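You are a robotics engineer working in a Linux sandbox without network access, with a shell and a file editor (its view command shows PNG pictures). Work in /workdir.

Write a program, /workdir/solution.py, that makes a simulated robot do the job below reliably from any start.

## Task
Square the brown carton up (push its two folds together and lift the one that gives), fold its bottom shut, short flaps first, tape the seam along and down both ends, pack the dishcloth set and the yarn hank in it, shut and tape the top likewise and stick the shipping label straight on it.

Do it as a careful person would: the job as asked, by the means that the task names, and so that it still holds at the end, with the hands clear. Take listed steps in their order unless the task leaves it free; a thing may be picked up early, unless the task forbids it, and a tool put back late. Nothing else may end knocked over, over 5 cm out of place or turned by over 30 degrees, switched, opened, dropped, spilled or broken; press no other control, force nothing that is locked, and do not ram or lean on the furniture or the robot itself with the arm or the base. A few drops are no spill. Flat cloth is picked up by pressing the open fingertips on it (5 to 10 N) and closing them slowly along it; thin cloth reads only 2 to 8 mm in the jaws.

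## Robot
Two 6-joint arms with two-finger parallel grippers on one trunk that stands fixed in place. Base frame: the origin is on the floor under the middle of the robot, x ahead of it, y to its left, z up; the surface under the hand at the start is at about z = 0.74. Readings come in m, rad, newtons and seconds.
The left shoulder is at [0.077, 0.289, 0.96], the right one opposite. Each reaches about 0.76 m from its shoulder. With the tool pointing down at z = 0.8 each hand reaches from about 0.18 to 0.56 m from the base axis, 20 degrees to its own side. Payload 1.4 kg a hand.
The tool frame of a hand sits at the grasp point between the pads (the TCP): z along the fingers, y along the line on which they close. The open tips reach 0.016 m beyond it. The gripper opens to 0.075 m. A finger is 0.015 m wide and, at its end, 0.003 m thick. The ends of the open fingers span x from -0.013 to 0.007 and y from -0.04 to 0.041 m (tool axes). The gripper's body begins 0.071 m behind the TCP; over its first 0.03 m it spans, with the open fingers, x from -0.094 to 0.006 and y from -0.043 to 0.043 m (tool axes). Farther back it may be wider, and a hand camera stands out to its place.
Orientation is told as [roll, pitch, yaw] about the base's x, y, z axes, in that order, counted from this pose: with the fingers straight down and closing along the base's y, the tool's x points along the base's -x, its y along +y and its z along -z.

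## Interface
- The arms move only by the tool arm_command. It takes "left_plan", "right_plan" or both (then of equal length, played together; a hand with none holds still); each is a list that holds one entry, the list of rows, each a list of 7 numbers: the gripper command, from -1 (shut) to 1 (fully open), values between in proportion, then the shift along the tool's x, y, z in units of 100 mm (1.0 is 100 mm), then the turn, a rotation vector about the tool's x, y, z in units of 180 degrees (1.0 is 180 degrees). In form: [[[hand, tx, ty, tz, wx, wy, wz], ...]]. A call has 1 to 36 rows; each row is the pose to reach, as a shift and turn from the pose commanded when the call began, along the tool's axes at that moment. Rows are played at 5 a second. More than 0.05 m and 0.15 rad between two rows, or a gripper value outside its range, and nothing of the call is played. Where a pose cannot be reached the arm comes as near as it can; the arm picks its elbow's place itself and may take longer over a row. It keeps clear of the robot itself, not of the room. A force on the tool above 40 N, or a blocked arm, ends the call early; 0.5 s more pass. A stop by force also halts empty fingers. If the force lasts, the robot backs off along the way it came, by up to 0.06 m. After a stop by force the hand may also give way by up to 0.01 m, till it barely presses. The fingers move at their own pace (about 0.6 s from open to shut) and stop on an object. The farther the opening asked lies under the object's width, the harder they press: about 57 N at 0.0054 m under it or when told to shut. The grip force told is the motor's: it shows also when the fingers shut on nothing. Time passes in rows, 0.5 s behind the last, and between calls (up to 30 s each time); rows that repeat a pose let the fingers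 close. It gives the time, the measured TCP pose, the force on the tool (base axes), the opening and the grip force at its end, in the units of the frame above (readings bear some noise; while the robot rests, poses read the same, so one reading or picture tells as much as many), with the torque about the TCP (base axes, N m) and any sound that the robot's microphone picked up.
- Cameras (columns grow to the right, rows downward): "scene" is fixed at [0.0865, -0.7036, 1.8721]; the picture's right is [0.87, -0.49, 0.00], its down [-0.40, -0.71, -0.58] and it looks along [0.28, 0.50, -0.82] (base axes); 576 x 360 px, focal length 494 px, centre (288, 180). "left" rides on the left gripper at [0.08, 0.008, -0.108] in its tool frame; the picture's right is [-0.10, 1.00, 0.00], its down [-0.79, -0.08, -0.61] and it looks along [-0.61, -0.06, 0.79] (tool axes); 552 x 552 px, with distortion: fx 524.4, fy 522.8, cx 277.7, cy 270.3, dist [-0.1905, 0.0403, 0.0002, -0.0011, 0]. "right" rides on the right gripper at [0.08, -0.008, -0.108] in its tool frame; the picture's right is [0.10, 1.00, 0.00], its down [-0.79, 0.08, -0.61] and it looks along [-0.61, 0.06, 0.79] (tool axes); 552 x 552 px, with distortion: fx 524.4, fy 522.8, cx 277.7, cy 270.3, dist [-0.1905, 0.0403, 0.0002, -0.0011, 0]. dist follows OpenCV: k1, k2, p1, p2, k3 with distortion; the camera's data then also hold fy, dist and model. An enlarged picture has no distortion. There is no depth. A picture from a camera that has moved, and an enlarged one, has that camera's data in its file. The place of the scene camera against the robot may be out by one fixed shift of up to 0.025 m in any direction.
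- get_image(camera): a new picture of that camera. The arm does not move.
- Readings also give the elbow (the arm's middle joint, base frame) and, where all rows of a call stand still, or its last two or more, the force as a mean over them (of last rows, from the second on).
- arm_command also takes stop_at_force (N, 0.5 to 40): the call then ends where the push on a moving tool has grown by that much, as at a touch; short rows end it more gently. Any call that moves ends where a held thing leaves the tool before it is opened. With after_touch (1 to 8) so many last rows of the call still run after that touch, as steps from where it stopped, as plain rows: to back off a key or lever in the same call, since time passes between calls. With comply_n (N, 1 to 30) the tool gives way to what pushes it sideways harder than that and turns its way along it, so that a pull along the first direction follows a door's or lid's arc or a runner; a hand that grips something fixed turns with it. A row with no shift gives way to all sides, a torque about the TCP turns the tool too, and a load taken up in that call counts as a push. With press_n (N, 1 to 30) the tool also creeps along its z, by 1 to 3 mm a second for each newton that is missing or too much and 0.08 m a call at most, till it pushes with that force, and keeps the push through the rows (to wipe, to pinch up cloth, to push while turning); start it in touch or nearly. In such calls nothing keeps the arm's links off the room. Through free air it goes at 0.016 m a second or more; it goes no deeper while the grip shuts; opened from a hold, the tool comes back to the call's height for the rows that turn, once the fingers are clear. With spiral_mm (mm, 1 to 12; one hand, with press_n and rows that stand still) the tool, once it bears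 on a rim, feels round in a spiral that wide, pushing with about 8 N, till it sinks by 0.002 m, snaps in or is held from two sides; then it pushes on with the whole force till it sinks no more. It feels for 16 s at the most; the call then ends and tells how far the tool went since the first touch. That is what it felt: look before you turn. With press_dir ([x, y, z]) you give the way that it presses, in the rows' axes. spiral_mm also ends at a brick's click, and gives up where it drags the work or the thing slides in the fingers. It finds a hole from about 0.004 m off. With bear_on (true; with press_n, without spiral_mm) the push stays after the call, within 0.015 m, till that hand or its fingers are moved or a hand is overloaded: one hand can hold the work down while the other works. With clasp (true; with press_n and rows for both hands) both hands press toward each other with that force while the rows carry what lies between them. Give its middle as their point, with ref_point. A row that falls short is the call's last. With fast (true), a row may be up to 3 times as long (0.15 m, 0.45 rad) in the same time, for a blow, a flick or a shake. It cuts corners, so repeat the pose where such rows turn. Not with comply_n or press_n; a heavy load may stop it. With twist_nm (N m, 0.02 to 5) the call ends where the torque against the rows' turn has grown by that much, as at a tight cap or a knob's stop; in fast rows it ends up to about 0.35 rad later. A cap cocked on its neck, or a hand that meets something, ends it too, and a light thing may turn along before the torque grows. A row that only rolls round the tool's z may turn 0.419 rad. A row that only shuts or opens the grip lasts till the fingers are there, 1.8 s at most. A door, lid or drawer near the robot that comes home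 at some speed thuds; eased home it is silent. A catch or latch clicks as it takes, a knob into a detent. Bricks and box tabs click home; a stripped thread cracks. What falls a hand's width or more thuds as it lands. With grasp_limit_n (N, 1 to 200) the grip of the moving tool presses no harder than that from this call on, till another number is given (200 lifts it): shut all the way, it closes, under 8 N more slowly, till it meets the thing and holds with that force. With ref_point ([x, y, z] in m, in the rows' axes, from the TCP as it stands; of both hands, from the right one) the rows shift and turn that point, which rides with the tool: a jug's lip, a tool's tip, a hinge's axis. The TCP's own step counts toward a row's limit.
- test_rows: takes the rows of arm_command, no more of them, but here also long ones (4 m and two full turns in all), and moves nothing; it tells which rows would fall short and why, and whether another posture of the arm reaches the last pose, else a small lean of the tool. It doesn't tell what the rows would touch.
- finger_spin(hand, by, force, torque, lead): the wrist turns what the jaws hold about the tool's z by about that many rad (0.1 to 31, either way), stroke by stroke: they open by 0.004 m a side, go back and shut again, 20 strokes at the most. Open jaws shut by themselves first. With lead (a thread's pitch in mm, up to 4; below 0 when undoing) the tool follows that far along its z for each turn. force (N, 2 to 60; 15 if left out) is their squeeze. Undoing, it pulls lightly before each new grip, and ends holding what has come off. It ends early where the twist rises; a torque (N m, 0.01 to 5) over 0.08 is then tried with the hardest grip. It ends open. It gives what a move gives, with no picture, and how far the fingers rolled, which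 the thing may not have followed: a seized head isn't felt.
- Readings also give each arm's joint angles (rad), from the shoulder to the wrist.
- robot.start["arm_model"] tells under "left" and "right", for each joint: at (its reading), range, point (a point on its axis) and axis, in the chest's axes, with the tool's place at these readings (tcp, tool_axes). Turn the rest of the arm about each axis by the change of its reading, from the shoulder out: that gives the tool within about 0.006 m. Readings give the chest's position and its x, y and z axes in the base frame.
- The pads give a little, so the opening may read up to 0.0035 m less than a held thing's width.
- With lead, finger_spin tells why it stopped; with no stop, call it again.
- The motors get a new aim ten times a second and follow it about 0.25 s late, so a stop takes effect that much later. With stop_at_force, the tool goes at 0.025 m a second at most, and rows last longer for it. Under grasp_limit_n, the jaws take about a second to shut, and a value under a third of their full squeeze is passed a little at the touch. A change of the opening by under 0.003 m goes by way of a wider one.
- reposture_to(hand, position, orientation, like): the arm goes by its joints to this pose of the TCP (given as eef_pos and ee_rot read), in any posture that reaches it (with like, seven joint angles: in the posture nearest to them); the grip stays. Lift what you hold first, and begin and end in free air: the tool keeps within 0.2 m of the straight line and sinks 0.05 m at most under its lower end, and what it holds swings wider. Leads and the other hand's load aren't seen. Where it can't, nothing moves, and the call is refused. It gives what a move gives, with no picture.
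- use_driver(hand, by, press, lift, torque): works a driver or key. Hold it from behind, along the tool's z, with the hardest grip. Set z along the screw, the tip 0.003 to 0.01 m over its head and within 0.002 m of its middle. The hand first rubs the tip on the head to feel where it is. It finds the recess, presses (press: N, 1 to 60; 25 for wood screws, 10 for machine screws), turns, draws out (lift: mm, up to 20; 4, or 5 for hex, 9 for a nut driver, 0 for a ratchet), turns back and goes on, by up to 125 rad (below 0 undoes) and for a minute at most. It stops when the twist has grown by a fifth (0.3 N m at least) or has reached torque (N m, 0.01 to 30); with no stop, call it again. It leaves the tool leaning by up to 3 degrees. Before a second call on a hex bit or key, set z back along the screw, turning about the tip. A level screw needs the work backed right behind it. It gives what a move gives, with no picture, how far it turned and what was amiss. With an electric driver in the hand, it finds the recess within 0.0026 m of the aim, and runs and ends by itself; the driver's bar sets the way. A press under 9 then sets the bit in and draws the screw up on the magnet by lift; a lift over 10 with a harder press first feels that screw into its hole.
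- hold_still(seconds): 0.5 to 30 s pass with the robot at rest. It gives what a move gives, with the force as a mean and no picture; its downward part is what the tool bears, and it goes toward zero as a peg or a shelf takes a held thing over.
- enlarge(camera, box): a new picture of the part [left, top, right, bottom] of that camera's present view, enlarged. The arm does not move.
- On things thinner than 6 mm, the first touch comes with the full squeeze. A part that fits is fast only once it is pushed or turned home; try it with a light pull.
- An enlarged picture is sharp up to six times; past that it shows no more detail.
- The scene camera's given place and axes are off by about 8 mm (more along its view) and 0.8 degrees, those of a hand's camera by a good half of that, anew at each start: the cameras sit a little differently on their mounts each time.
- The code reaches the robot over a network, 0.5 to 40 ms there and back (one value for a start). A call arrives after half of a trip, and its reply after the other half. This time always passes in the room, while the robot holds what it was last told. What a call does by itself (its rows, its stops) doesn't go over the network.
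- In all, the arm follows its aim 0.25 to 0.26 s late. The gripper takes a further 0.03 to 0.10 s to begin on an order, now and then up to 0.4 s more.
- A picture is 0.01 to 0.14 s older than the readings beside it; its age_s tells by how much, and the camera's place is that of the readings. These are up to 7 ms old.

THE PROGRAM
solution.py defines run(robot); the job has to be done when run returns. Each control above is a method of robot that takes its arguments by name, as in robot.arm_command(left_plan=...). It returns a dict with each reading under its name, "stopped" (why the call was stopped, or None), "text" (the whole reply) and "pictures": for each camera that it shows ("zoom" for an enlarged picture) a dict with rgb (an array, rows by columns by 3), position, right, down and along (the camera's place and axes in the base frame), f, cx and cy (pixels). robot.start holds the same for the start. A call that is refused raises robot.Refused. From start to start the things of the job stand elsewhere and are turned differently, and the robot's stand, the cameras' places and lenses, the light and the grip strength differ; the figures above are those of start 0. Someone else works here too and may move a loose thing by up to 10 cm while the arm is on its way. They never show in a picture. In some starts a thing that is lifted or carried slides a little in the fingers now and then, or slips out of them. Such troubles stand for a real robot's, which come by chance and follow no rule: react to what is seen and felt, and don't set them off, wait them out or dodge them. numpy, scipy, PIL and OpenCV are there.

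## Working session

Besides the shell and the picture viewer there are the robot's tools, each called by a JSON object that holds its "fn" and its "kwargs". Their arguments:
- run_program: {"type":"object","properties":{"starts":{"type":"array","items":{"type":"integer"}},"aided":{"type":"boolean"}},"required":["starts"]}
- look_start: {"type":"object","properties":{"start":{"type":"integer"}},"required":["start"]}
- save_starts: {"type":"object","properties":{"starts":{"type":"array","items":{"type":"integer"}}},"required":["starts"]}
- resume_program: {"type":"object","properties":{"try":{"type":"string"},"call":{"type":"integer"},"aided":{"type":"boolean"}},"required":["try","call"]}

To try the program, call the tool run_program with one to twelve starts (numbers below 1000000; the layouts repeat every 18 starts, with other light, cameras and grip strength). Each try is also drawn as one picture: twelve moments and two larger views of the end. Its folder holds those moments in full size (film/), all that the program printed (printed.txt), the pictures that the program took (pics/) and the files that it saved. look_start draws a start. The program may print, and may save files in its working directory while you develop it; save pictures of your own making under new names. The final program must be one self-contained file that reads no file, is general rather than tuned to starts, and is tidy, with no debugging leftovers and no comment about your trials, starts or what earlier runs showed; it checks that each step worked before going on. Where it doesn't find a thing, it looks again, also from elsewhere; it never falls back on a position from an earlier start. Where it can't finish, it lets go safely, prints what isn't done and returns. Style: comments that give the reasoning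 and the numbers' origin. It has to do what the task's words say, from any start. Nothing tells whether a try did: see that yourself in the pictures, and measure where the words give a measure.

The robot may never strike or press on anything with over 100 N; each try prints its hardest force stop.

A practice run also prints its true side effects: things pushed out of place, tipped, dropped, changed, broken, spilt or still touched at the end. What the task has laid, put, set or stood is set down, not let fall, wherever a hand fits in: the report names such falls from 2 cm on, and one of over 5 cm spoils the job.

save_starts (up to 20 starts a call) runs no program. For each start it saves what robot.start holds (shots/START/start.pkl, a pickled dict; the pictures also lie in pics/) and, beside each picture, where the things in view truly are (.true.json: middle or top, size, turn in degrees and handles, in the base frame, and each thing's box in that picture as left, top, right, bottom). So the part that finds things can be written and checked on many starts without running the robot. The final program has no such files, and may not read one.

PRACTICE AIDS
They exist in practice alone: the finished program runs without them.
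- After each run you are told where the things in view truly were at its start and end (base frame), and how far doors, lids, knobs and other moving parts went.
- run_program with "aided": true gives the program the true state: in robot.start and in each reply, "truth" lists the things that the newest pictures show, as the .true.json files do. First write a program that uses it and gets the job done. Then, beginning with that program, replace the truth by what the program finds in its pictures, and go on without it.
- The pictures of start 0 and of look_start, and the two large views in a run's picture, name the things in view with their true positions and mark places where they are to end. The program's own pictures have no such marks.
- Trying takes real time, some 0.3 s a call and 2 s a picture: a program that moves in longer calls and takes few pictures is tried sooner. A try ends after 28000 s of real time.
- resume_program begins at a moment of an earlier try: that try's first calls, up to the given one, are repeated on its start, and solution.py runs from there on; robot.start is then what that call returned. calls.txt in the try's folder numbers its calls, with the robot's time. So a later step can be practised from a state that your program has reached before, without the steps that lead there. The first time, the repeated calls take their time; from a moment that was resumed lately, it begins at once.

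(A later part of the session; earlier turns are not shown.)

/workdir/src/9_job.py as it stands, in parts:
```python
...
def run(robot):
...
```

{"fn": "run_program", "kwargs": {"starts": [19,20,21,22,23,27,29,30,31,32,33,35], "aided": true}}

```text
start 19: the program ran to its end; ended at 742 s after 394 calls; force stops 0; side effects: parcel back bottom is still touched; tape gun is still touched; picture: runs/064_start19/film.png
truly, at the start (base frame, m): brown carton middle [0.451, -0.059, 0.742], turned -63.0 degrees; dishcloth set middle [0.436, 0.224, 0.765], turned 95.0 degrees; brown carton inside top [0.411, -0.079, 0.818], turned -63.0 degrees; yarn hank middle [0.662, 0.212, 0.766], turned 168.0 degrees; shipping label middle [0.571, -0.477, 0.815], turned -57.0 degrees; brown carton back bottom flap middle [0.441, -0.233, 0.751], turned to 0.0 degrees (shut 90.0, open 0.0); brown carton left bottom flap middle [0.359, -0.067, 0.748], turned to 0.0 degrees (shut 90.0, open 0.0); brown carton front bottom flap middle [0.372, -0.1, 0.742], turned to 0.0 degrees (shut 90.0, open 0.0); brown carton right bottom flap middle [0.46, -0.262, 0.744], turned to -0.0 degrees (shut 90.0, open 0.0); brown carton left wall middle [0.434, -0.028, 0.748], turned to 2.0 degrees (shut 90.0, open 0.0); brown carton back wall middle [0.52, -0.192, 0.751], turned to 178.0 degrees (shut 90.0, open 0.0); brown carton right wall middle [0.536, -0.223, 0.744], turned to 2.0 degrees (shut 90.0, open 0.0); brown carton left top flap middle [0.51, 0.011, 0.748], turned to 0.0 degrees (shut 90.0, open 0.0); brown carton front top flap middle [0.53, -0.018, 0.742], turned to 0.0 degrees (shut 90.0, open 0.0); brown carton back top flap middle [0.598, -0.151, 0.751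], turned to 0.0 degrees (shut 90.0, open 0.0); brown carton right top flap middle [0.611, -0.184, 0.744], turned to -0.0 degrees (shut 90.0, open 0.0)
truly, at the end (base frame, m): brown carton middle [0.4, -0.095, 0.866], turned -37.0 degrees; dishcloth set middle [0.441, 0.402, 0.765], turned -179.0 degrees; brown carton inside top [0.446, -0.034, 0.911], turned -37.0 degrees; yarn hank middle [0.499, 0.492, 0.766], turned -178.0 degrees; shipping label middle [0.571, -0.477, 0.815], turned -57.0 degrees; brown carton back bottom flap middle [0.47, -0.003, 0.917], turned to 90.3 degrees (shut 90.0, open 0.0); brown carton left bottom flap middle [0.388, 0.01, 0.913], turned to 90.0 degrees (shut 90.0, open 0.0); red tape gun middle [0.269, 0.098, 1.065], turned -32.0 degrees; brown carton back wall middle [0.493, 0.027, 0.866], turned to 90.1 degrees (shut 90.0, open 0.0); brown carton left wall middle [0.357, 0.033, 0.866], turned to 89.9 degrees (shut 90.0, open 0.0); brown carton front bottom flap middle [0.423, -0.065, 0.917], turned to 90.3 degrees (shut 90.0, open 0.0); brown carton right bottom flap middle [0.505, -0.079, 0.913], turned to 90.0 degrees (shut 90.0, open 0.0); brown carton back top flap middle [0.493, 0.027, 0.778], turned to 0.0 degrees (shut 90.0, open 0.0); brown carton left top flap middle [0.358, 0.033, 0.781], turned to 0.8 degrees (shut 90.0, open 0.0); brown carton right wall middle [0.536, -0.102, 0.866], turned to 89.9 degrees (shut 90.0, open 0.0); brown carton front top flap middle [0.401, -0.095, 0.778], turned to 1.5 degrees (shut 90.0, open 0.0)
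truly, parts that move: brown carton back bottom flap turns from 90 (shut) to 0 (open) degrees: 0 at the start, 0 to 90.3 on the way, 90.3 at the end; brown carton left bottom flap turns from 90 (shut) to 0 (open) degrees: 0 at the start, 0 to 114.8 on the way, 90 at the end; brown carton front bottom flap turns from 90 (shut) to 0 (open) degrees: 0 at the start, -0.6 to 90.3 on the way, 90.3 at the end; brown carton right bottom flap turns from 90 (shut) to 0 (open) degrees: -0 at the start, -0 to 112.2 on the way, 90 at the end; brown carton left wall turns from 90 (shut) to 0 (open) degrees: 2 at the start, 2 to 135 on the way, 89.9 at the end; brown carton back wall turns from 90 (shut) to 0 (open) degrees: 178 at the start, 45 to 178 on the way, 90.1 at the end; brown carton right wall turns from 90 (shut) to 0 (open) degrees: 2 at the start, 2 to 135 on the way, 89.9 at the end; brown carton left top flap turns from 90 (shut) to 0 (open) degrees: 0 at the start, 0 to 5 on the way, 0.8 at the end
Setback: stopped in row 1 (left hand): the held thing left the tool; the commanded pose is now the measured one
Setback: the robot is in its own way
Setback: the robot is in its own way
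Setback: the robot is in its own way

start 20: the program ran to its end; ended at 693 s after 361 calls; force stops 0; side effects: parcel back bottom is still touched; tape gun is still touched; picture: runs/064_start20/film.png
truly, at the start (base frame, m): brown carton middle [0.295, 0.138, 0.742], turned -72.0 degrees; dishcloth set middle [0.302, 0.361, 0.765], turned -144.0 degrees; brown carton inside top [0.253, 0.124, 0.818], turned -72.0 degrees; yarn hank middle [0.493, 0.282, 0.766], turned -100.0 degrees; shipping label middle [0.472, -0.368, 0.815], turned -78.0 degrees; brown carton back bottom flap middle [0.257, -0.032, 0.751], turned to 0.0 degrees (shut 90.0, open 0.0); brown carton back wall middle [0.341, -0.005, 0.751], turned to 178.0 degrees (shut 90.0, open 0.0); brown carton left wall middle [0.284, 0.171, 0.748], turned to 2.0 degrees (shut 90.0, open 0.0); brown carton left top flap middle [0.365, 0.197, 0.748], turned to 0.0 degrees (shut 90.0, open 0.0); brown carton front top flap middle [0.38, 0.165, 0.742], turned to 0.0 degrees (shut 90.0, open 0.0); brown carton left bottom flap middle [0.204, 0.145, 0.748], turned to 0.0 degrees (shut 90.0, open 0.0); brown carton back top flap middle [0.426, 0.022, 0.751], turned to 0.0 degrees (shut 90.0, open 0.0); brown carton front bottom flap middle [0.211, 0.11, 0.742], turned to 0.0 degrees (shut 90.0, open 0.0); pattern card middle [0.688, 0.41, 0.88], turned -90.0 degrees; label feeder middle [0.498, -0.362, 0.777], turned -78.0 degrees; carton leaflet middle [0.7, -0.049, 0.873], turned -88.0 degrees
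truly, at the end (base frame, m): brown carton middle [0.381, -0.102, 0.866], turned -37.0 degrees; dishcloth set middle [0.302, 0.361, 0.765], turned -144.0 degrees; brown carton inside top [0.427, -0.041, 0.911], turned -37.0 degrees; yarn hank middle [0.488, 0.43, 0.766], turned 150.0 degrees; shipping label middle [0.472, -0.368, 0.815], turned -78.0 degrees; brown carton back bottom flap middle [0.451, -0.01, 0.917], turned to 90.2 degrees (shut 90.0, open 0.0); red tape gun middle [0.263, 0.084, 1.09], turned -37.0 degrees; brown carton back wall middle [0.474, 0.02, 0.866], turned to 90.0 degrees (shut 90.0, open 0.0); brown carton left bottom flap middle [0.369, 0.003, 0.913], turned to 89.9 degrees (shut 90.0, open 0.0); brown carton front bottom flap middle [0.404, -0.072, 0.917], turned to 90.2 degrees (shut 90.0, open 0.0); brown carton left wall middle [0.338, 0.026, 0.866], turned to 90.0 degrees (shut 90.0, open 0.0); brown carton right bottom flap middle [0.486, -0.085, 0.913], turned to 89.9 degrees (shut 90.0, open 0.0); brown carton back top flap middle [0.475, 0.022, 0.778], turned to -2.8 degrees (shut 90.0, open 0.0); brown carton right wall middle [0.517, -0.108, 0.866], turned to 90.0 degrees (shut 90.0, open 0.0); brown carton left top flap middle [0.339, 0.026, 0.781], turned to 0.7 degrees (shut 90.0, open 0.0); brown carton front top flap middle [0.383, -0.101, 0.778], turned to 3.4 degrees (shut 90.0, open 0.0)
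truly, parts that move: brown carton back bottom flap turns from 90 (shut) to 0 (open) degrees: 0 at the start, 0 to 90.3 on the way, 90.2 at the end; brown carton back wall turns from 90 (shut) to 0 (open) degrees: 178 at the start, 45 to 178 on the way, 90 at the end; brown carton left wall turns from 90 (shut) to 0 (open) degrees: 2 at the start, 2 to 135 on the way, 90 at the end; brown carton left top flap turns from 90 (shut) to 0 (open) degrees: 0 at the start, 0 to 4.9 on the way, 0.7 at the end; brown carton front top flap turns from 90 (shut) to 0 (open) degrees: 0 at the start, 0 to 4.4 on the way, 3.4 at the end; brown carton left bottom flap turns from 90 (shut) to 0 (open) degrees: 0 at the start, 0 to 114.8 on the way, 89.9 at the end; brown carton back top flap turns from 90 (shut) to 0 (open) degrees: 0 at the start, -2.8 to 3 on the way, -2.8 at the end; brown carton front bottom flap turns from 90 (shut) to 0 (open) degrees: 0 at the start, -0.6 to 90.3 on the way, 90.2 at the end
Setback: the robot is in its own way
Setback: the robot is in its own way
Setback: the robot is in its own way

start 21: the program ran to its end; ended at 306 s after 166 calls; force stops 1, the hardest at 40 N; side effects: none; picture: runs/064_start21/film.png
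truly, at the start (base frame, m): brown carton middle [0.244, -0.016, 0.742], turned -86.0 degrees; dishcloth set middle [0.229, 0.252, 0.765], turned -49.0 degrees; brown carton inside top [0.2, -0.019, 0.818], turned -86.0 degrees; yarn hank middle [0.458, 0.224, 0.766], turned -104.0 degrees; shipping label middle [0.435, -0.453, 0.815], turned -80.0 degrees; brown carton left top flap middle [0.327, 0.024, 0.748], turned to 0.0 degrees (shut 90.0, open 0.0); brown carton left wall middle [0.242, 0.019, 0.748], turned to 2.0 degrees (shut 90.0, open 0.0); label feeder middle [0.46, -0.448, 0.777], turned -80.0 degrees; brown carton right top flap middle [0.341, -0.195, 0.744], turned to -0.0 degrees (shut 90.0, open 0.0); brown carton front top flap middle [0.333, -0.011, 0.742], turned to 0.0 degrees (shut 90.0, open 0.0); brown carton back top flap middle [0.342, -0.16, 0.751], turned to 0.0 degrees (shut 90.0, open 0.0); brown carton left bottom flap middle [0.157, 0.014, 0.748], turned to 0.0 degrees (shut 90.0, open 0.0); red tape gun middle [0.275, -0.448, 0.769], turned -79.0 degrees; brown carton back wall middle [0.254, -0.166, 0.751], turned to 178.0 degrees (shut 90.0, open 0.0); brown carton back bottom flap middle [0.165, -0.171, 0.751], turned to 0.0 degrees (shut 90.0, open 0.0); carton leaflet middle [0.698, -0.094, 0.873], turned -89.0 degrees
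truly, at the end (base frame, m): dishcloth set middle [0.345, 0.373, 0.765], turned 29.0 degrees; brown carton inside top [0.2, -0.019, 0.818], turned -86.0 degrees; yarn hank middle [0.495, 0.461, 0.766], turned 150.0 degrees; shipping label middle [0.435, -0.453, 0.815], turned -80.0 degrees; brown carton left wall middle [0.242, 0.019, 0.748], turned to 2.0 degrees (shut 90.0, open 0.0); brown carton back wall middle [0.254, -0.166, 0.751], turned to 178.0 degrees (shut 90.0, open 0.0); brown carton left bottom flap middle [0.158, 0.014, 0.748], turned to 0.0 degrees (shut 90.0, open 0.0); brown carton left top flap middle [0.327, 0.024, 0.748], turned to 0.0 degrees (shut 90.0, open 0.0); brown carton back bottom flap middle [0.165, -0.171, 0.751], turned to 0.0 degrees (shut 90.0, open 0.0); brown carton front bottom flap middle [0.156, -0.022, 0.742], turned to -0.0 degrees (shut 90.0, open 0.0); brown carton front top flap middle [0.333, -0.011, 0.742], turned to 0.0 degrees (shut 90.0, open 0.0); brown carton back top flap middle [0.342, -0.16, 0.751], turned to 0.5 degrees (shut 90.0, open 0.0); red tape gun middle [0.275, -0.448, 0.769], turned -79.0 degrees; label feeder middle [0.46, -0.448, 0.777], turned -80.0 degrees; carton leaflet middle [0.698, -0.094, 0.873], turned -89.0 degrees
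truly, parts that move: brown carton left top flap turns from 90 (shut) to 0 (open) degrees: 0 at the start, 0 to 0 on the way, 0 at the end; brown carton left wall turns from 90 (shut) to 0 (open) degrees: 2 at the start, 2 to 2 on the way, 2 at the end; brown carton right top flap turns from 90 (shut) to 0 (open) degrees: -0 at the start, -0.1 to -0 on the way, -0.1 at the end; brown carton front top flap turns from 90 (shut) to 0 (open) degrees: 0 at the start, 0 to 0 on the way, 0 at the end; brown carton back top flap turns from 90 (shut) to 0 (open) degrees: 0 at the start, 0 to 0.5 on the way, 0.5 at the end; brown carton left bottom flap turns from 90 (shut) to 0 (open) degrees: 0 at the start, 0 to 0 on the way, 0 at the end; brown carton back wall turns from 90 (shut) to 0 (open) degrees: 178 at the start, 178 to 178 on the way, 178 at the end; brown carton back bottom flap turns from 90 (shut) to 0 (open) degrees: 0 at the start, 0 to 0 on the way, 0 at the end
Setback: stopped in row 23 (left hand): the held thing left the tool; the commanded pose is now the measured one
Setback: stopped in row 3 (left hand): the held thing left the tool; the commanded pose is now the measured one
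Setback: the carton has been moved

start 22: the program ran to its end; ended at 817 s after 412 calls; force stops 0; side effects: parcel back bottom is still touched; tape gun is still touched; picture: runs/064_start22/film.png
truly, at the start (base frame, m): brown carton middle [0.463, 0.165, 0.742], turned -90.0 degrees; dishcloth set middle [0.412, 0.483, 0.765], turned -130.0 degrees; yarn hank middle [0.565, 0.487, 0.766], turned -111.0 degrees; shipping label middle [0.588, -0.26, 0.815], turned -90.0 degrees; brown carton back bottom flap middle [0.374, 0.015, 0.751], turned to 0.0 degrees (shut 90.0, open 0.0); brown carton back wall middle [0.463, 0.015, 0.751], turned to 178.0 degrees (shut 90.0, open 0.0); brown carton front bottom flap middle [0.374, 0.165, 0.742], turned to 0.0 degrees (shut 90.0, open 0.0); brown carton left bottom flap middle [0.378, 0.2, 0.748], turned to 0.0 degrees (shut 90.0, open 0.0); brown carton left wall middle [0.463, 0.2, 0.748], turned to 2.0 degrees (shut 90.0, open 0.0); brown carton back top flap middle [0.552, 0.015, 0.751], turned to 0.0 degrees (shut 90.0, open 0.0); red tape gun middle [0.397, -0.284, 0.769], turned -80.0 degrees; brown carton front top flap middle [0.552, 0.165, 0.742], turned to 0.0 degrees (shut 90.0, open 0.0); brown carton left top flap middle [0.548, 0.2, 0.748], turned to 0.0 degrees (shut 90.0, open 0.0)
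truly, at the end (base frame, m): brown carton middle [0.401, -0.073, 0.866], turned -32.0 degrees; dishcloth set middle [0.374, 0.495, 0.765], turned -119.0 degrees; brown carton inside top [0.442, -0.008, 0.911], turned -32.0 degrees; yarn hank middle [0.359, 0.632, 0.766], turned -150.0 degrees; shipping label middle [0.588, -0.26, 0.815], turned -90.0 degrees; brown carton back bottom flap middle [0.462, 0.025, 0.917], turned to 90.2 degrees (shut 90.0, open 0.0); red tape gun middle [0.271, 0.101, 1.094], turned -29.0 degrees; brown carton back wall middle [0.482, 0.058, 0.866], turned to 90.2 degrees (shut 90.0, open 0.0); brown carton left bottom flap middle [0.379, 0.031, 0.913], turned to 89.9 degrees (shut 90.0, open 0.0); brown carton front bottom flap middle [0.421, -0.04, 0.917], turned to 90.2 degrees (shut 90.0, open 0.0); brown carton left wall middle [0.347, 0.051, 0.866], turned to 89.9 degrees (shut 90.0, open 0.0); brown carton right bottom flap middle [0.504, -0.047, 0.913], turned to 89.9 degrees (shut 90.0, open 0.0); brown carton back top flap middle [0.484, 0.06, 0.778], turned to -4.5 degrees (shut 90.0, open 0.0); brown carton right wall middle [0.537, -0.067, 0.866], turned to 89.9 degrees (shut 90.0, open 0.0); brown carton left top flap middle [0.347, 0.051, 0.781], turned to 0.8 degrees (shut 90.0, open 0.0); brown carton front top flap middle [0.402, -0.071, 0.778], turned to 3.0 degrees (shut 90.0, open 0.0)
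truly, parts that move: brown carton back bottom flap turns from 90 (shut) to 0 (open) degrees: 0 at the start, 0 to 90.3 on the way, 90.2 at the end; brown carton back wall turns from 90 (shut) to 0 (open) degrees: 178 at the start, 45 to 178 on the way, 90.2 at the end; brown carton front bottom flap turns from 90 (shut) to 0 (open) degrees: 0 at the start, 0 to 90.3 on the way, 90.2 at the end; brown carton left bottom flap turns from 90 (shut) to 0 (open) degrees: 0 at the start, 0 to 119.3 on the way, 89.9 at the end; brown carton left wall turns from 90 (shut) to 0 (open) degrees: 2 at the start, 2 to 135 on the way, 89.9 at the end; brown carton back top flap turns from 90 (shut) to 0 (open) degrees: 0 at the start, -4.5 to 2.7 on the way, -4.5 at the end; brown carton front top flap turns from 90 (shut) to 0 (open) degrees: 0 at the start, -0.8 to 5.5 on the way, 3 at the end; brown carton left top flap turns from 90 (shut) to 0 (open) degrees: 0 at the start, 0 to 4.8 on the way, 0.8 at the end
Setback: stopped in row 6 (right hand): the arm was blocked; the commanded pose is now the measured one
Setback: the robot is in its own way
Setback: the robot is in its own way
Setback: the robot is in its own way

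start 23: the program ran to its end; ended at 1035 s after 479 calls; force stops 0; side effects: none; picture: runs/064_start23/film.png
truly, at the start (base frame, m): brown carton middle [0.413, 0.165, 0.742], turned -90.0 degrees; dishcloth set middle [0.332, 0.506, 0.765], turned -108.0 degrees; brown carton inside top [0.368, 0.165, 0.818], turned -90.0 degrees; yarn hank middle [0.62, 0.214, 0.766], turned 124.0 degrees; shipping label middle [0.538, -0.26, 0.815], turned -90.0 degrees; brown carton back bottom flap middle [0.324, 0.015, 0.751], turned to 0.0 degrees (shut 90.0, open 0.0); brown carton back wall middle [0.413, 0.015, 0.751], turned to 178.0 degrees (shut 90.0, open 0.0); brown carton front bottom flap middle [0.324, 0.165, 0.742], turned to 0.0 degrees (shut 90.0, open 0.0); brown carton left bottom flap middle [0.328, 0.2, 0.748], turned to 0.0 degrees (shut 90.0, open 0.0); brown carton left wall middle [0.413, 0.2, 0.748], turned to 2.0 degrees (shut 90.0, open 0.0); brown carton back top flap middle [0.502, 0.015, 0.751], turned to 0.0 degrees (shut 90.0, open 0.0); brown carton front top flap middle [0.502, 0.165, 0.742], turned to 0.0 degrees (shut 90.0, open 0.0); brown carton left top flap middle [0.498, 0.2, 0.748], turned to 0.0 degrees (shut 90.0, open 0.0); red tape gun middle [0.347, -0.284, 0.769], turned -80.0 degrees
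truly, at the end (base frame, m): brown carton middle [0.499, -0.015, 0.792], turned -92.0 degrees; dishcloth set middle [0.379, -0.018, 0.772], turned 87.0 degrees; shipping label middle [0.396, -0.019, 0.845], turned -2.0 degrees; brown carton right top flap middle [0.419, -0.085, 0.839], turned to 89.9 degrees (shut 90.0, open 0.0); brown carton right wall middle [0.417, -0.124, 0.792], turned to 89.9 degrees (shut 90.0, open 0.0); brown carton back top flap middle [0.383, -0.01, 0.843], turned to 90.2 degrees (shut 90.0, open 0.0); brown carton front top flap middle [0.461, -0.013, 0.843], turned to 90.1 degrees (shut 90.0, open 0.0); brown carton back wall middle [0.345, -0.009, 0.792], turned to 90.1 degrees (shut 90.0, open 0.0); brown carton left top flap middle [0.425, 0.062, 0.839], turned to 89.9 degrees (shut 90.0, open 0.0); red tape gun middle [0.342, -0.289, 0.769], turned -81.0 degrees; label feeder middle [0.565, -0.26, 0.777], turned -90.0 degrees; brown carton left wall middle [0.426, 0.1, 0.792], turned to 89.9 degrees (shut 90.0, open 0.0)
truly, parts that move: brown carton back bottom flap turns from 90 (shut) to 0 (open) degrees: 0 at the start, 0 to 90.3 on the way, 90 at the end; brown carton back wall turns from 90 (shut) to 0 (open) degrees: 178 at the start, 45 to 178 on the way, 90.1 at the end; brown carton front bottom flap turns from 90 (shut) to 0 (open) degrees: 0 at the start, 0 to 90.3 on the way, 90 at the end; brown carton left bottom flap turns from 90 (shut) to 0 (open) degrees: 0 at the start, 0 to 117 on the way, 89.7 at the end; brown carton left wall turns from 90 (shut) to 0 (open) degrees: 2 at the start, 2 to 135 on the way, 89.9 at the end; brown carton back top flap turns from 90 (shut) to 0 (open) degrees: 0 at the start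, -3.3 to 90.3 on the way, 90.2 at the end; brown carton front top flap turns from 90 (shut) to 0 (open) degrees: 0 at the start, -3.6 to 90.3 on the way, 90.1 at the end; brown carton left top flap turns from 90 (shut) to 0 (open) degrees: 0 at the start, 0 to 117 on the way, 89.9 at the end

start 27: the program ran to its end; ended at 733 s after 368 calls; force stops 0; side effects: parcel back bottom is still touched; tape gun is still touched; picture: runs/064_start27/film.png
truly, at the start (base frame, m): brown carton middle [0.397, 0.097, 0.742], turned 17.0 degrees; dishcloth set middle [0.369, 0.485, 0.765], turned 158.0 degrees; brown carton inside top [0.411, 0.054, 0.818], turned 17.0 degrees; yarn hank middle [0.605, 0.468, 0.766], turned -172.0 degrees; shipping label middle [0.601, -0.263, 0.815], turned -115.0 degrees; brown carton front top flap middle [0.371, 0.182, 0.742], turned to 0.0 degrees (shut 90.0, open 0.0); brown carton left top flap middle [0.339, 0.167, 0.748], turned to 0.0 degrees (shut 90.0, open 0.0); brown carton left bottom flap middle [0.389, 0.005, 0.748], turned to 0.0 degrees (shut 90.0, open 0.0); brown carton left wall middle [0.364, 0.086, 0.748], turned to 2.0 degrees (shut 90.0, open 0.0); brown carton back top flap middle [0.514, 0.226, 0.751], turned to 0.0 degrees (shut 90.0, open 0.0); brown carton front bottom flap middle [0.424, 0.012, 0.742], turned to 0.0 degrees (shut 90.0, open 0.0); brown carton back wall middle [0.541, 0.141, 0.751], turned to 178.0 degrees (shut 90.0, open 0.0); brown carton back bottom flap middle [0.567, 0.056, 0.751], turned to 0.0 degrees (shut 90.0, open 0.0); red tape gun middle [0.427, -0.321, 0.769], turned -90.0 degrees
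truly, at the end (base frame, m): brown carton middle [0.39, -0.077, 0.866], turned -35.0 degrees; dishcloth set middle [0.369, 0.485, 0.765], turned 158.0 degrees; brown carton inside top [0.433, -0.014, 0.911], turned -35.0 degrees; yarn hank middle [0.605, 0.468, 0.766], turned -172.0 degrees; shipping label middle [0.601, -0.263, 0.815], turned -115.0 degrees; brown carton back bottom flap middle [0.456, 0.018, 0.917], turned to 90.3 degrees (shut 90.0, open 0.0); brown carton left bottom flap middle [0.373, 0.028, 0.913], turned to 90.0 degrees (shut 90.0, open 0.0); red tape gun middle [0.252, 0.113, 1.083], turned -30.0 degrees; brown carton back wall middle [0.478, 0.049, 0.866], turned to 90.2 degrees (shut 90.0, open 0.0); brown carton front bottom flap middle [0.411, -0.045, 0.917], turned to 90.3 degrees (shut 90.0, open 0.0); brown carton left wall middle [0.342, 0.05, 0.866], turned to 89.8 degrees (shut 90.0, open 0.0); brown carton right bottom flap middle [0.494, -0.056, 0.913], turned to 90.0 degrees (shut 90.0, open 0.0); brown carton back top flap middle [0.478, 0.05, 0.778], turned to -0.9 degrees (shut 90.0, open 0.0); brown carton left top flap middle [0.342, 0.05, 0.781], turned to 0.2 degrees (shut 90.0, open 0.0); brown carton right wall middle [0.525, -0.078, 0.866], turned to 89.8 degrees (shut 90.0, open 0.0); brown carton front top flap middle [0.39, -0.076, 0.778], turned to 1.7 degrees (shut 90.0, open 0.0)
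truly, parts that move: brown carton front top flap turns from 90 (shut) to 0 (open) degrees: 0 at the start, -0.1 to 2.3 on the way, 1.7 at the end; brown carton left top flap turns from 90 (shut) to 0 (open) degrees: 0 at the start, 0 to 0.4 on the way, 0.2 at the end; brown carton left bottom flap turns from 90 (shut) to 0 (open) degrees: 0 at the start, 0 to 115.7 on the way, 90 at the end; brown carton left wall turns from 90 (shut) to 0 (open) degrees: 2 at the start, 2 to 135 on the way, 89.8 at the end; brown carton back top flap turns from 90 (shut) to 0 (open) degrees: 0 at the start, -1.2 to 1.9 on the way, -0.9 at the end; brown carton front bottom flap turns from 90 (shut) to 0 (open) degrees: 0 at the start, 0 to 90.3 on the way, 90.3 at the end; brown carton back wall turns from 90 (shut) to 0 (open) degrees: 178 at the start, 45 to 178 on the way, 90.2 at the end; brown carton back bottom flap turns from 90 (shut) to 0 (open) degrees: 0 at the start, 0 to 90.3 on the way, 90.3 at the end
Setback: the robot is in its own way
Setback: the robot is in its own way
Setback: the robot is in its own way

start 29: the program ran to its end; ended at 678 s after 363 calls; force stops 0; side effects: parcel back bottom is still touched; tape gun is still touched; picture: runs/064_start29/film.png
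truly, at the start (base frame, m): brown carton middle [0.389, 0.113, 0.742], turned -83.0 degrees; dishcloth set middle [0.469, 0.358, 0.765], turned 38.0 degrees; brown carton inside top [0.344, 0.108, 0.818], turned -83.0 degrees; yarn hank middle [0.617, 0.159, 0.766], turned -98.0 degrees; shipping label middle [0.558, -0.256, 0.815], turned -98.0 degrees; brown carton left bottom flap middle [0.3, 0.138, 0.748], turned to 0.0 degrees (shut 90.0, open 0.0); brown carton left wall middle [0.385, 0.148, 0.748], turned to 2.0 degrees (shut 90.0, open 0.0); brown carton back bottom flap middle [0.319, -0.047, 0.751], turned to 0.0 degrees (shut 90.0, open 0.0); brown carton front bottom flap middle [0.301, 0.102, 0.742], turned to 0.0 degrees (shut 90.0, open 0.0); brown carton back wall middle [0.407, -0.036, 0.751], turned to 178.0 degrees (shut 90.0, open 0.0); brown carton left top flap middle [0.469, 0.158, 0.748], turned to 0.0 degrees (shut 90.0, open 0.0); brown carton front top flap middle [0.477, 0.124, 0.742], turned to 0.0 degrees (shut 90.0, open 0.0); brown carton back top flap middle [0.495, -0.025, 0.751], turned to 0.0 degrees (shut 90.0, open 0.0); label feeder middle [0.584, -0.26, 0.777], turned -98.0 degrees; red tape gun middle [0.403, -0.377, 0.769], turned -101.0 degrees
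truly, at the end (base frame, m): brown carton middle [0.391, -0.106, 0.866], turned -35.0 degrees; dishcloth set middle [0.434, 0.459, 0.765], turned 1.0 degrees; brown carton inside top [0.435, -0.043, 0.911], turned -35.0 degrees; yarn hank middle [0.617, 0.159, 0.766], turned -98.0 degrees; shipping label middle [0.558, -0.256, 0.815], turned -98.0 degrees; brown carton back bottom flap middle [0.457, -0.011, 0.917], turned to 90.3 degrees (shut 90.0, open 0.0); brown carton back wall middle [0.478, 0.021, 0.866], turned to 90.0 degrees (shut 90.0, open 0.0); red tape gun middle [0.257, 0.08, 1.07], turned -37.0 degrees; brown carton left bottom flap middle [0.374, -0.001, 0.913], turned to 89.9 degrees (shut 90.0, open 0.0); brown carton front bottom flap middle [0.413, -0.074, 0.917], turned to 90.3 degrees (shut 90.0, open 0.0); brown carton left wall middle [0.343, 0.021, 0.866], turned to 90.0 degrees (shut 90.0, open 0.0); brown carton right bottom flap middle [0.495, -0.084, 0.913], turned to 89.9 degrees (shut 90.0, open 0.0); brown carton back top flap middle [0.479, 0.022, 0.778], turned to -2.2 degrees (shut 90.0, open 0.0); brown carton right wall middle [0.527, -0.106, 0.866], turned to 90.0 degrees (shut 90.0, open 0.0); brown carton left top flap middle [0.343, 0.021, 0.781], turned to 0.0 degrees (shut 90.0, open 0.0); brown carton front top flap middle [0.393, -0.104, 0.778], turned to 3.5 degrees (shut 90.0, open 0.0)
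truly, parts that move: brown carton left bottom flap turns from 90 (shut) to 0 (open) degrees: 0 at the start, 0 to 117.6 on the way, 89.9 at the end; brown carton left wall turns from 90 (shut) to 0 (open) degrees: 2 at the start, 2 to 135 on the way, 90 at the end; brown carton back bottom flap turns from 90 (shut) to 0 (open) degrees: 0 at the start, 0 to 90.3 on the way, 90.3 at the end; brown carton front bottom flap turns from 90 (shut) to 0 (open) degrees: 0 at the start, -0.1 to 90.3 on the way, 90.3 at the end; brown carton back wall turns from 90 (shut) to 0 (open) degrees: 178 at the start, 45 to 178 on the way, 90 at the end; brown carton left top flap turns from 90 (shut) to 0 (open) degrees: 0 at the start, 0 to 0 on the way, 0 at the end; brown carton front top flap turns from 90 (shut) to 0 (open) degrees: 0 at the start, -0.3 to 5.4 on the way, 3.5 at the end; brown carton back top flap turns from 90 (shut) to 0 (open) degrees: 0 at the start, -3.3 to 2.7 on the way, -2.2 at the end
Setback: the robot is in its own way
Setback: the robot is in its own way
Setback: the robot is in its own way

start 30: the program ran to its end; ended at 760 s after 388 calls; force stops 0; side effects: parcel back bottom is still touched; tape gun is still touched; picture: runs/064_start30/film.png
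truly, at the start (base frame, m): brown carton middle [0.493, 0.097, 0.742], turned -81.0 degrees; dishcloth set middle [0.361, 0.397, 0.765], turned 120.0 degrees; brown carton inside top [0.449, 0.089, 0.818], turned -81.0 degrees; yarn hank middle [0.565, 0.36, 0.766], turned 33.0 degrees; shipping label middle [0.544, -0.306, 0.815], turned -71.0 degrees; brown carton back bottom flap middle [0.43, -0.066, 0.751], turned to 0.0 degrees (shut 90.0, open 0.0); brown carton right bottom flap middle [0.44, -0.1, 0.744], turned to -0.0 degrees (shut 90.0, open 0.0); brown carton front bottom flap middle [0.405, 0.082, 0.742], turned to 0.0 degrees (shut 90.0, open 0.0); brown carton left bottom flap middle [0.403, 0.117, 0.748], turned to 0.0 degrees (shut 90.0, open 0.0); brown carton back wall middle [0.518, -0.051, 0.751], turned to 178.0 degrees (shut 90.0, open 0.0); brown carton left wall middle [0.487, 0.131, 0.748], turned to 2.0 degrees (shut 90.0, open 0.0); red tape gun middle [0.367, -0.307, 0.769], turned -87.0 degrees; brown carton left top flap middle [0.571, 0.145, 0.748], turned to 0.0 degrees (shut 90.0, open 0.0); brown carton back top flap middle [0.605, -0.036, 0.751], turned to 0.0 degrees (shut 90.0, open 0.0); brown carton front top flap middle [0.581, 0.111, 0.742], turned to 0.0 degrees (shut 90.0, open 0.0); label feeder middle [0.569, -0.298, 0.777], turned -71.0 degrees
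truly, at the end (base frame, m): brown carton middle [0.376, -0.084, 0.866], turned -36.0 degrees; brown carton inside top [0.421, -0.021, 0.911], turned -36.0 degrees; shipping label middle [0.544, -0.306, 0.815], turned -71.0 degrees; brown carton back bottom flap middle [0.444, 0.01, 0.917], turned to 90.2 degrees (shut 90.0, open 0.0); red tape gun middle [0.245, 0.111, 1.082], turned -35.0 degrees; brown carton back wall middle [0.466, 0.041, 0.866], turned to 90.1 degrees (shut 90.0, open 0.0); brown carton left bottom flap middle [0.362, 0.022, 0.913], turned to 89.9 degrees (shut 90.0, open 0.0); brown carton front bottom flap middle [0.399, -0.053, 0.917], turned to 90.2 degrees (shut 90.0, open 0.0); brown carton left wall middle [0.331, 0.044, 0.866], turned to 89.9 degrees (shut 90.0, open 0.0); brown carton right bottom flap middle [0.481, -0.064, 0.913], turned to 89.9 degrees (shut 90.0, open 0.0); brown carton back top flap middle [0.467, 0.042, 0.778], turned to -2.6 degrees (shut 90.0, open 0.0); brown carton right wall middle [0.512, -0.087, 0.866], turned to 89.9 degrees (shut 90.0, open 0.0); brown carton left top flap middle [0.331, 0.044, 0.781], turned to 0.8 degrees (shut 90.0, open 0.0); brown carton front top flap middle [0.377, -0.082, 0.778], turned to 2.5 degrees (shut 90.0, open 0.0); brown carton right top flap middle [0.512, -0.087, 0.781], turned to 0.0 degrees (shut 90.0, open 0.0); carton leaflet middle [0.783, -0.059, 0.873], turned -96.0 degrees
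truly, parts that move: brown carton back bottom flap turns from 90 (shut) to 0 (open) degrees: 0 at the start, -0.1 to 90.3 on the way, 90.2 at the end; brown carton right bottom flap turns from 90 (shut) to 0 (open) degrees: -0 at the start, -0 to 111.1 on the way, 89.9 at the end; brown carton front bottom flap turns from 90 (shut) to 0 (open) degrees: 0 at the start, 0 to 90.3 on the way, 90.2 at the end; brown carton left bottom flap turns from 90 (shut) to 0 (open) degrees: 0 at the start, 0 to 114.7 on the way, 89.9 at the end; brown carton back wall turns from 90 (shut) to 0 (open) degrees: 178 at the start, 45 to 178 on the way, 90.1 at the end; brown carton left wall turns from 90 (shut) to 0 (open) degrees: 2 at the start, 2 to 135 on the way, 89.9 at the end; brown carton left top flap turns from 90 (shut) to 0 (open) degrees: 0 at the start, 0 to 5.8 on the way, 0.8 at the end; brown carton back top flap turns from 90 (shut) to 0 (open) degrees: 0 at the start, -4.9 to 2.7 on the way, -2.6 at the end
Setback: the robot is in its own way
Setback: the robot is in its own way
Setback: the robot is in its own way

start 31: the program ran to its end; ended at 604 s after 323 calls; force stops 0; side effects: none; picture: runs/064_start31/film.png
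truly, at the start (base frame, m): brown carton middle [0.51, 0.138, 0.742], turned -80.0 degrees; dishcloth set middle [0.47, 0.448, 0.765], turned -109.0 degrees; brown carton inside top [0.466, 0.13, 0.818], turned -80.0 degrees; yarn hank middle [0.689, 0.369, 0.766], turned -112.0 degrees; shipping label middle [0.699, -0.285, 0.815], turned -94.0 degrees; brown carton left bottom flap middle [0.42, 0.158, 0.748], turned to 0.0 degrees (shut 90.0, open 0.0); brown carton front bottom flap middle [0.423, 0.123, 0.742], turned to 0.0 degrees (shut 90.0, open 0.0); brown carton back bottom flap middle [0.449, -0.025, 0.751], turned to 0.0 degrees (shut 90.0, open 0.0); brown carton left wall middle [0.504, 0.173, 0.748], turned to 2.0 degrees (shut 90.0, open 0.0); brown carton right bottom flap middle [0.458, -0.059, 0.744], turned to -0.0 degrees (shut 90.0, open 0.0); brown carton back wall middle [0.536, -0.01, 0.751], turned to 178.0 degrees (shut 90.0, open 0.0); brown carton left top flap middle [0.588, 0.187, 0.748], turned to 0.0 degrees (shut 90.0, open 0.0); brown carton front top flap middle [0.598, 0.153, 0.742], turned to 0.0 degrees (shut 90.0, open 0.0); brown carton back top flap middle [0.624, 0.006, 0.751], turned to 0.0 degrees (shut 90.0, open 0.0)
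truly, at the end (base frame, m): brown carton middle [0.409, -0.093, 0.866], turned -35.0 degrees; dishcloth set middle [0.439, 0.454, 0.765], turned -179.0 degrees; brown carton inside top [0.453, -0.03, 0.911], turned -35.0 degrees; yarn hank middle [0.689, 0.369, 0.766], turned -112.0 degrees; shipping label middle [0.699, -0.285, 0.815], turned -94.0 degrees; brown carton back bottom flap middle [0.475, 0.001, 0.917], turned to 90.2 degrees (shut 90.0, open 0.0); red tape gun middle [0.512, -0.344, 0.769], turned -91.0 degrees; brown carton left bottom flap middle [0.392, 0.012, 0.913], turned to 89.9 degrees (shut 90.0, open 0.0); brown carton back wall middle [0.497, 0.033, 0.866], turned to 90.2 degrees (shut 90.0, open 0.0); brown carton front bottom flap middle [0.431, -0.062, 0.917], turned to 90.2 degrees (shut 90.0, open 0.0); brown carton left wall middle [0.361, 0.034, 0.866], turned to 89.8 degrees (shut 90.0, open 0.0); brown carton right bottom flap middle [0.513, -0.073, 0.913], turned to 89.9 degrees (shut 90.0, open 0.0); brown carton right wall middle [0.545, -0.094, 0.866], turned to 89.8 degrees (shut 90.0, open 0.0); brown carton right top flap middle [0.544, -0.094, 0.782], turned to 0.0 degrees (shut 90.0, open 0.0); label feeder middle [0.725, -0.287, 0.777], turned -94.0 degrees; brown carton back top flap middle [0.497, 0.032, 0.778], turned to 0.3 degrees (shut 90.0, open 0.0)
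truly, parts that move: brown carton left bottom flap turns from 90 (shut) to 0 (open) degrees: 0 at the start, 0 to 114 on the way, 89.9 at the end; brown carton front bottom flap turns from 90 (shut) to 0 (open) degrees: 0 at the start, 0 to 90.3 on the way, 90.2 at the end; brown carton back bottom flap turns from 90 (shut) to 0 (open) degrees: 0 at the start, 0 to 90.3 on the way, 90.2 at the end; brown carton left wall turns from 90 (shut) to 0 (open) degrees: 2 at the start, 2 to 135 on the way, 89.8 at the end; brown carton right bottom flap turns from 90 (shut) to 0 (open) degrees: -0 at the start, -0 to 99.6 on the way, 89.9 at the end; brown carton back wall turns from 90 (shut) to 0 (open) degrees: 178 at the start, 45 to 178 on the way, 90.2 at the end; brown carton left top flap turns from 90 (shut) to 0 (open) degrees: 0 at the start, 0 to 0 on the way, 0 at the end; brown carton front top flap turns from 90 (shut) to 0 (open) degrees: 0 at the start, -0.6 to 3.5 on the way, 1.2 at the end
Setback: the robot is in its own way
Setback: the robot is in its own way

start 32: the program ran to its end; ended at 739 s after 375 calls; force stops 0; side effects: parcel back bottom is still touched; tape gun is still touched; picture: runs/064_start32/film.png
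truly, at the start (base frame, m): brown carton middle [0.31, 0.038, 0.742], turned -66.0 degrees; dishcloth set middle [0.256, 0.36, 0.765], turned -56.0 degrees; brown carton inside top [0.269, 0.02, 0.818], turned -66.0 degrees; yarn hank middle [0.504, 0.258, 0.766], turned 77.0 degrees; shipping label middle [0.448, -0.315, 0.815], turned -110.0 degrees; brown carton back bottom flap middle [0.29, -0.135, 0.751], turned to 0.0 degrees (shut 90.0, open 0.0); brown carton back wall middle [0.371, -0.099, 0.751], turned to 178.0 degrees (shut 90.0, open 0.0); brown carton right bottom flap middle [0.307, -0.166, 0.744], turned to -0.0 degrees (shut 90.0, open 0.0); brown carton front bottom flap middle [0.229, 0.002, 0.742], turned to 0.0 degrees (shut 90.0, open 0.0); brown carton left bottom flap middle [0.218, 0.035, 0.748], turned to 0.0 degrees (shut 90.0, open 0.0); brown carton right wall middle [0.385, -0.132, 0.744], turned to 2.0 degrees (shut 90.0, open 0.0); brown carton left top flap middle [0.373, 0.104, 0.748], turned to 0.0 degrees (shut 90.0, open 0.0); brown carton left wall middle [0.296, 0.07, 0.748], turned to 2.0 degrees (shut 90.0, open 0.0); brown carton back top flap middle [0.452, -0.063, 0.751], turned to 0.0 degrees (shut 90.0, open 0.0); brown carton front top flap middle [0.391, 0.074, 0.742], turned to 0.0 degrees (shut 90.0, open 0.0); brown carton right top flap middle [0.463, -0.097, 0.744], turned to -0.0 degrees (shut 90.0, open 0.0)
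truly, at the end (base frame, m): brown carton middle [0.381, -0.104, 0.866], turned -37.0 degrees; dishcloth set middle [0.308, 0.396, 0.765], turned 31.0 degrees; brown carton inside top [0.427, -0.043, 0.911], turned -37.0 degrees; yarn hank middle [0.461, 0.518, 0.766], turned -60.0 degrees; shipping label middle [0.448, -0.315, 0.815], turned -110.0 degrees; brown carton back bottom flap middle [0.445, -0.008, 0.917], turned to 90.3 degrees (shut 90.0, open 0.0); red tape gun middle [0.246, 0.087, 1.082], turned -34.0 degrees; brown carton back wall middle [0.468, 0.022, 0.866], turned to 87.6 degrees (shut 90.0, open 0.0); brown carton left bottom flap middle [0.367, 0.004, 0.913], turned to 90.0 degrees (shut 90.0, open 0.0); brown carton front bottom flap middle [0.404, -0.074, 0.917], turned to 90.3 degrees (shut 90.0, open 0.0); brown carton left wall middle [0.335, 0.026, 0.866], turned to 92.4 degrees (shut 90.0, open 0.0); brown carton right bottom flap middle [0.483, -0.087, 0.913], turned to 89.9 degrees (shut 90.0, open 0.0); brown carton back top flap middle [0.469, 0.023, 0.778], turned to -2.3 degrees (shut 90.0, open 0.0); brown carton right wall middle [0.514, -0.108, 0.866], turned to 92.4 degrees (shut 90.0, open 0.0); brown carton left top flap middle [0.336, 0.026, 0.781], turned to 0.8 degrees (shut 90.0, open 0.0); brown carton front top flap middle [0.382, -0.103, 0.778], turned to 2.6 degrees (shut 90.0, open 0.0)
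truly, parts that move: brown carton back bottom flap turns from 90 (shut) to 0 (open) degrees: 0 at the start, 0 to 90.3 on the way, 90.3 at the end; brown carton back wall turns from 90 (shut) to 0 (open) degrees: 178 at the start, 45 to 178 on the way, 87.6 at the end; brown carton right bottom flap turns from 90 (shut) to 0 (open) degrees: -0 at the start, -0 to 110.3 on the way, 89.9 at the end; brown carton front bottom flap turns from 90 (shut) to 0 (open) degrees: 0 at the start, -0.5 to 90.3 on the way, 90.3 at the end; brown carton left bottom flap turns from 90 (shut) to 0 (open) degrees: 0 at the start, 0 to 117.1 on the way, 90 at the end; brown carton right wall turns from 90 (shut) to 0 (open) degrees: 2 at the start, 2 to 135 on the way, 92.4 at the end; brown carton left top flap turns from 90 (shut) to 0 (open) degrees: 0 at the start, 0 to 5.6 on the way, 0.8 at the end; brown carton left wall turns from 90 (shut) to 0 (open) degrees: 2 at the start, 2 to 135 on the way, 92.4 at the end
Setback: the robot is in its own way
Setback: the robot is in its own way
Setback: the robot is in its own way

start 33: the program ran to its end; ended at 318 s after 187 calls; force stops 0; side effects: none; picture: runs/064_start33/film.png
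truly, at the start (base frame, m): brown carton middle [0.454, 0.128, 0.742], turned -72.0 degrees; dishcloth set middle [0.473, 0.404, 0.765], turned 110.0 degrees; brown carton inside top [0.412, 0.114, 0.818], turned -72.0 degrees; yarn hank middle [0.633, 0.408, 0.766], turned -98.0 degrees; shipping label middle [0.705, -0.264, 0.815], turned -108.0 degrees; brown carton back bottom flap middle [0.417, -0.042, 0.751], turned to 0.0 degrees (shut 90.0, open 0.0); brown carton left wall middle [0.443, 0.161, 0.748], turned to 2.0 degrees (shut 90.0, open 0.0); brown carton left bottom flap middle [0.363, 0.134, 0.748], turned to 0.0 degrees (shut 90.0, open 0.0); brown carton front bottom flap middle [0.37, 0.1, 0.742], turned to 0.0 degrees (shut 90.0, open 0.0); brown carton right bottom flap middle [0.432, -0.075, 0.744], turned to -0.0 degrees (shut 90.0, open 0.0); brown carton left top flap middle [0.524, 0.188, 0.748], turned to 0.0 degrees (shut 90.0, open 0.0); brown carton front top flap middle [0.539, 0.156, 0.742], turned to 0.0 degrees (shut 90.0, open 0.0); brown carton back wall middle [0.501, -0.015, 0.751], turned to 178.0 degrees (shut 90.0, open 0.0); brown carton right wall middle [0.512, -0.048, 0.744], turned to 2.0 degrees (shut 90.0, open 0.0); brown carton back top flap middle [0.586, 0.013, 0.751], turned to 0.0 degrees (shut 90.0, open 0.0)
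truly, at the end (base frame, m): brown carton middle [0.317, 0.051, 0.866], turned -90.0 degrees; dishcloth set middle [0.464, 0.439, 0.765], turned -179.0 degrees; brown carton inside top [0.394, 0.05, 0.911], turned -90.0 degrees; yarn hank middle [0.633, 0.408, 0.766], turned -98.0 degrees; shipping label middle [0.705, -0.264, 0.815], turned -108.0 degrees; brown carton left bottom flap middle [0.395, 0.166, 0.951], turned to 1.4 degrees (shut 90.0, open 0.0); brown carton left wall middle [0.395, 0.167, 0.866], turned to 93.7 degrees (shut 90.0, open 0.0); brown carton back bottom flap middle [0.471, 0.059, 0.955], turned to 0.0 degrees (shut 90.0, open 0.0); brown carton front bottom flap middle [0.318, 0.051, 0.955], turned to 0.6 degrees (shut 90.0, open 0.0); brown carton left top flap middle [0.395, 0.166, 0.782], turned to 1.1 degrees (shut 90.0, open 0.0); brown carton back wall middle [0.471, 0.059, 0.866], turned to 86.3 degrees (shut 90.0, open 0.0); brown carton right bottom flap middle [0.393, -0.057, 0.951], turned to 0.1 degrees (shut 90.0, open 0.0)
truly, parts that move: brown carton back bottom flap turns from 90 (shut) to 0 (open) degrees: 0 at the start, 0 to 0 on the way, 0 at the end; brown carton left wall turns from 90 (shut) to 0 (open) degrees: 2 at the start, 2 to 135 on the way, 93.7 at the end; brown carton left bottom flap turns from 90 (shut) to 0 (open) degrees: 0 at the start, 0 to 3 on the way, 1.4 at the end; brown carton front bottom flap turns from 90 (shut) to 0 (open) degrees: 0 at the start, 0 to 0.6 on the way, 0.6 at the end; brown carton right bottom flap turns from 90 (shut) to 0 (open) degrees: -0 at the start, -0 to 0.1 on the way, 0.1 at the end; brown carton left top flap turns from 90 (shut) to 0 (open) degrees: 0 at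 the start, 0 to 5.6 on the way, 1.1 at the end; brown carton front top flap turns from 90 (shut) to 0 (open) degrees: 0 at the start, 0 to 1.2 on the way, 1.2 at the end; brown carton back wall turns from 90 (shut) to 0 (open) degrees: 178 at the start, 45 to 178 on the way, 86.3 at the end
Setback: the carton does not look as it should

start 35: the program ran to its end; ended at 764 s after 397 calls; force stops 0; side effects: parcel back bottom is still touched; tape gun is still touched; picture: runs/064_start35/film.png
truly, at the start (base frame, m): brown carton middle [0.478, 0.118, 0.742], turned -83.0 degrees; dishcloth set middle [0.352, 0.443, 0.765], turned 96.0 degrees; brown carton inside top [0.433, 0.113, 0.818], turned -83.0 degrees; yarn hank middle [0.535, 0.359, 0.766], turned -34.0 degrees; shipping label middle [0.527, -0.208, 0.815], turned -121.0 degrees; brown carton back bottom flap middle [0.407, -0.041, 0.751], turned to 0.0 degrees (shut 90.0, open 0.0); brown carton right bottom flap middle [0.415, -0.076, 0.744], turned to -0.0 degrees (shut 90.0, open 0.0); brown carton front bottom flap middle [0.389, 0.108, 0.742], turned to 0.0 degrees (shut 90.0, open 0.0); brown carton back wall middle [0.495, -0.031, 0.751], turned to 178.0 degrees (shut 90.0, open 0.0); brown carton left bottom flap middle [0.389, 0.143, 0.748], turned to 0.0 degrees (shut 90.0, open 0.0); brown carton left wall middle [0.474, 0.153, 0.748], turned to 2.0 degrees (shut 90.0, open 0.0); brown carton left top flap middle [0.558, 0.163, 0.748], turned to 0.0 degrees (shut 90.0, open 0.0); red tape gun middle [0.354, -0.331, 0.769], turned -77.0 degrees; brown carton back top flap middle [0.583, -0.021, 0.751], turned to 0.0 degrees (shut 90.0, open 0.0);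 label feeder middle [0.55, -0.222, 0.777], turned -121.0 degrees; brown carton front top flap middle [0.566, 0.128, 0.742], turned to 0.0 degrees (shut 90.0, open 0.0)
truly, at the end (base frame, m): brown carton middle [0.395, -0.044, 0.866], turned -32.0 degrees; dishcloth set middle [0.34, 0.491, 0.765], turned 60.0 degrees; brown carton inside top [0.435, 0.022, 0.911], turned -32.0 degrees; yarn hank middle [0.491, 0.579, 0.766], turned -59.0 degrees; shipping label middle [0.527, -0.208, 0.815], turned -121.0 degrees; brown carton back bottom flap middle [0.456, 0.055, 0.917], turned to 90.3 degrees (shut 90.0, open 0.0); red tape gun middle [0.245, 0.14, 1.08], turned -30.0 degrees; brown carton left bottom flap middle [0.373, 0.061, 0.913], turned to 90.0 degrees (shut 90.0, open 0.0); brown carton back wall middle [0.476, 0.087, 0.866], turned to 90.1 degrees (shut 90.0, open 0.0); brown carton left wall middle [0.34, 0.081, 0.866], turned to 89.9 degrees (shut 90.0, open 0.0); brown carton front bottom flap middle [0.415, -0.011, 0.917], turned to 90.3 degrees (shut 90.0, open 0.0); brown carton right bottom flap middle [0.498, -0.017, 0.913], turned to 90.0 degrees (shut 90.0, open 0.0); brown carton back top flap middle [0.476, 0.088, 0.778], turned to -1.9 degrees (shut 90.0, open 0.0); brown carton left top flap middle [0.341, 0.08, 0.781], turned to 0.7 degrees (shut 90.0, open 0.0); brown carton right wall middle [0.531, -0.037, 0.866], turned to 89.9 degrees (shut 90.0, open 0.0); brown carton front top flap middle [0.396, -0.043, 0.778], turned to 1.8 degrees (shut 90.0, open 0.0)
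truly, parts that move: brown carton back bottom flap turns from 90 (shut) to 0 (open) degrees: 0 at the start, 0 to 90.3 on the way, 90.3 at the end; brown carton right bottom flap turns from 90 (shut) to 0 (open) degrees: -0 at the start, -0 to 112.9 on the way, 90 at the end; brown carton front bottom flap turns from 90 (shut) to 0 (open) degrees: 0 at the start, 0 to 90.3 on the way, 90.3 at the end; brown carton back wall turns from 90 (shut) to 0 (open) degrees: 178 at the start, 45 to 178 on the way, 90.1 at the end; brown carton left bottom flap turns from 90 (shut) to 0 (open) degrees: 0 at the start, 0 to 116.7 on the way, 90 at the end; brown carton left wall turns from 90 (shut) to 0 (open) degrees: 2 at the start, 2 to 135 on the way, 89.9 at the end; brown carton left top flap turns from 90 (shut) to 0 (open) degrees: 0 at the start, 0 to 7.8 on the way, 0.7 at the end; brown carton back top flap turns from 90 (shut) to 0 (open) degrees: 0 at the start, -3.9 to 2.1 on the way, -1.9 at the end
Setback: stopped in row 6 (right hand): the arm was blocked; the commanded pose is now the measured one
Setback: the robot is in its own way
Setback: the robot is in its own way
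Setback: the robot is in its own way
```

```bash
cd /workdir
grep -m3 -B2 -E "!!.*out of" runs/064_start20/out.txt | cut -c1-230; for s in 19 22 27 29 30 31 32 35; do grep -m1 -E "!!.*out of" runs/064_start$s/out.txt | cut -c30-230; done
```

```text
[253] !! attempt:2081>tape:2213>lay:1914>roll:1894>_run:406 heard snap
[254] roll (0.1295, -0.062, 30, -4, 0) [ 0.001  0.122 -0.059] [-0.548  4.17  -4.6  ]
[255] !! attempt:2081>tape:2213>lay:1915>roll:1894>_run:406 right hand out of reac row 24 (row 24: the arm would meet the other arm; short by 0.01 m and 0.035 rad)
[256] !! attempt:2081>tape:2213>lay:1915>roll:1894>_run:415>_run:406 right hand out of reac row 1 (row 1: the arm would meet the other arm; short by 0.014 m and 0.035 rad)
[257] !! attempt:2081>tape:2213>lay:1915>roll:1894>_run:415>_run:415>_run:406 right hand out of reac row 1 (row 1: the arm would meet the other arm; short by 0.02 m and 0.052 rad)
13>lay:1915>roll:1894>_run:406 right hand out of reac row 18 (row 18: the arm would meet the other arm; short by 0.003 m and 0.0 rad)
13>lay:1915>roll:1894>_run:406 right hand out of reac row 22 (row 22: the arm would meet the other arm; short by 0.007 m and 0.017 rad)
13>lay:1915>roll:1894>_run:406 right hand out of reac row 21 (row 21: the arm would meet the other arm; short by 0.005 m and 0.017 rad)
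13>lay:1915>roll:1894>_run:406 right hand out of reac row 19 (row 19: the arm would meet the other arm; short by 0.007 m and 0.0 rad)
13>lay:1915>roll:1894>_run:406 right hand out of reac row 20 (row 20: the arm would meet the other arm; short by 0.007 m and 0.017 rad)
13>lay:1915>roll:1894>_run:406 right hand out of reac row 15 (row 15: the arm would meet the other arm; short by 0.003 m and 0.0 rad)
12>take_gun:1841>take:1379>_run:406 right hand out of reac row 9 (row 9: the arm would meet the robot's body; short by 0.005 m and 0.0 rad)
13>lay:1915>roll:1894>_run:406 right hand out of reac row 20 (row 20: the arm would meet the other arm; short by 0.009 m and 0.035 rad)
```

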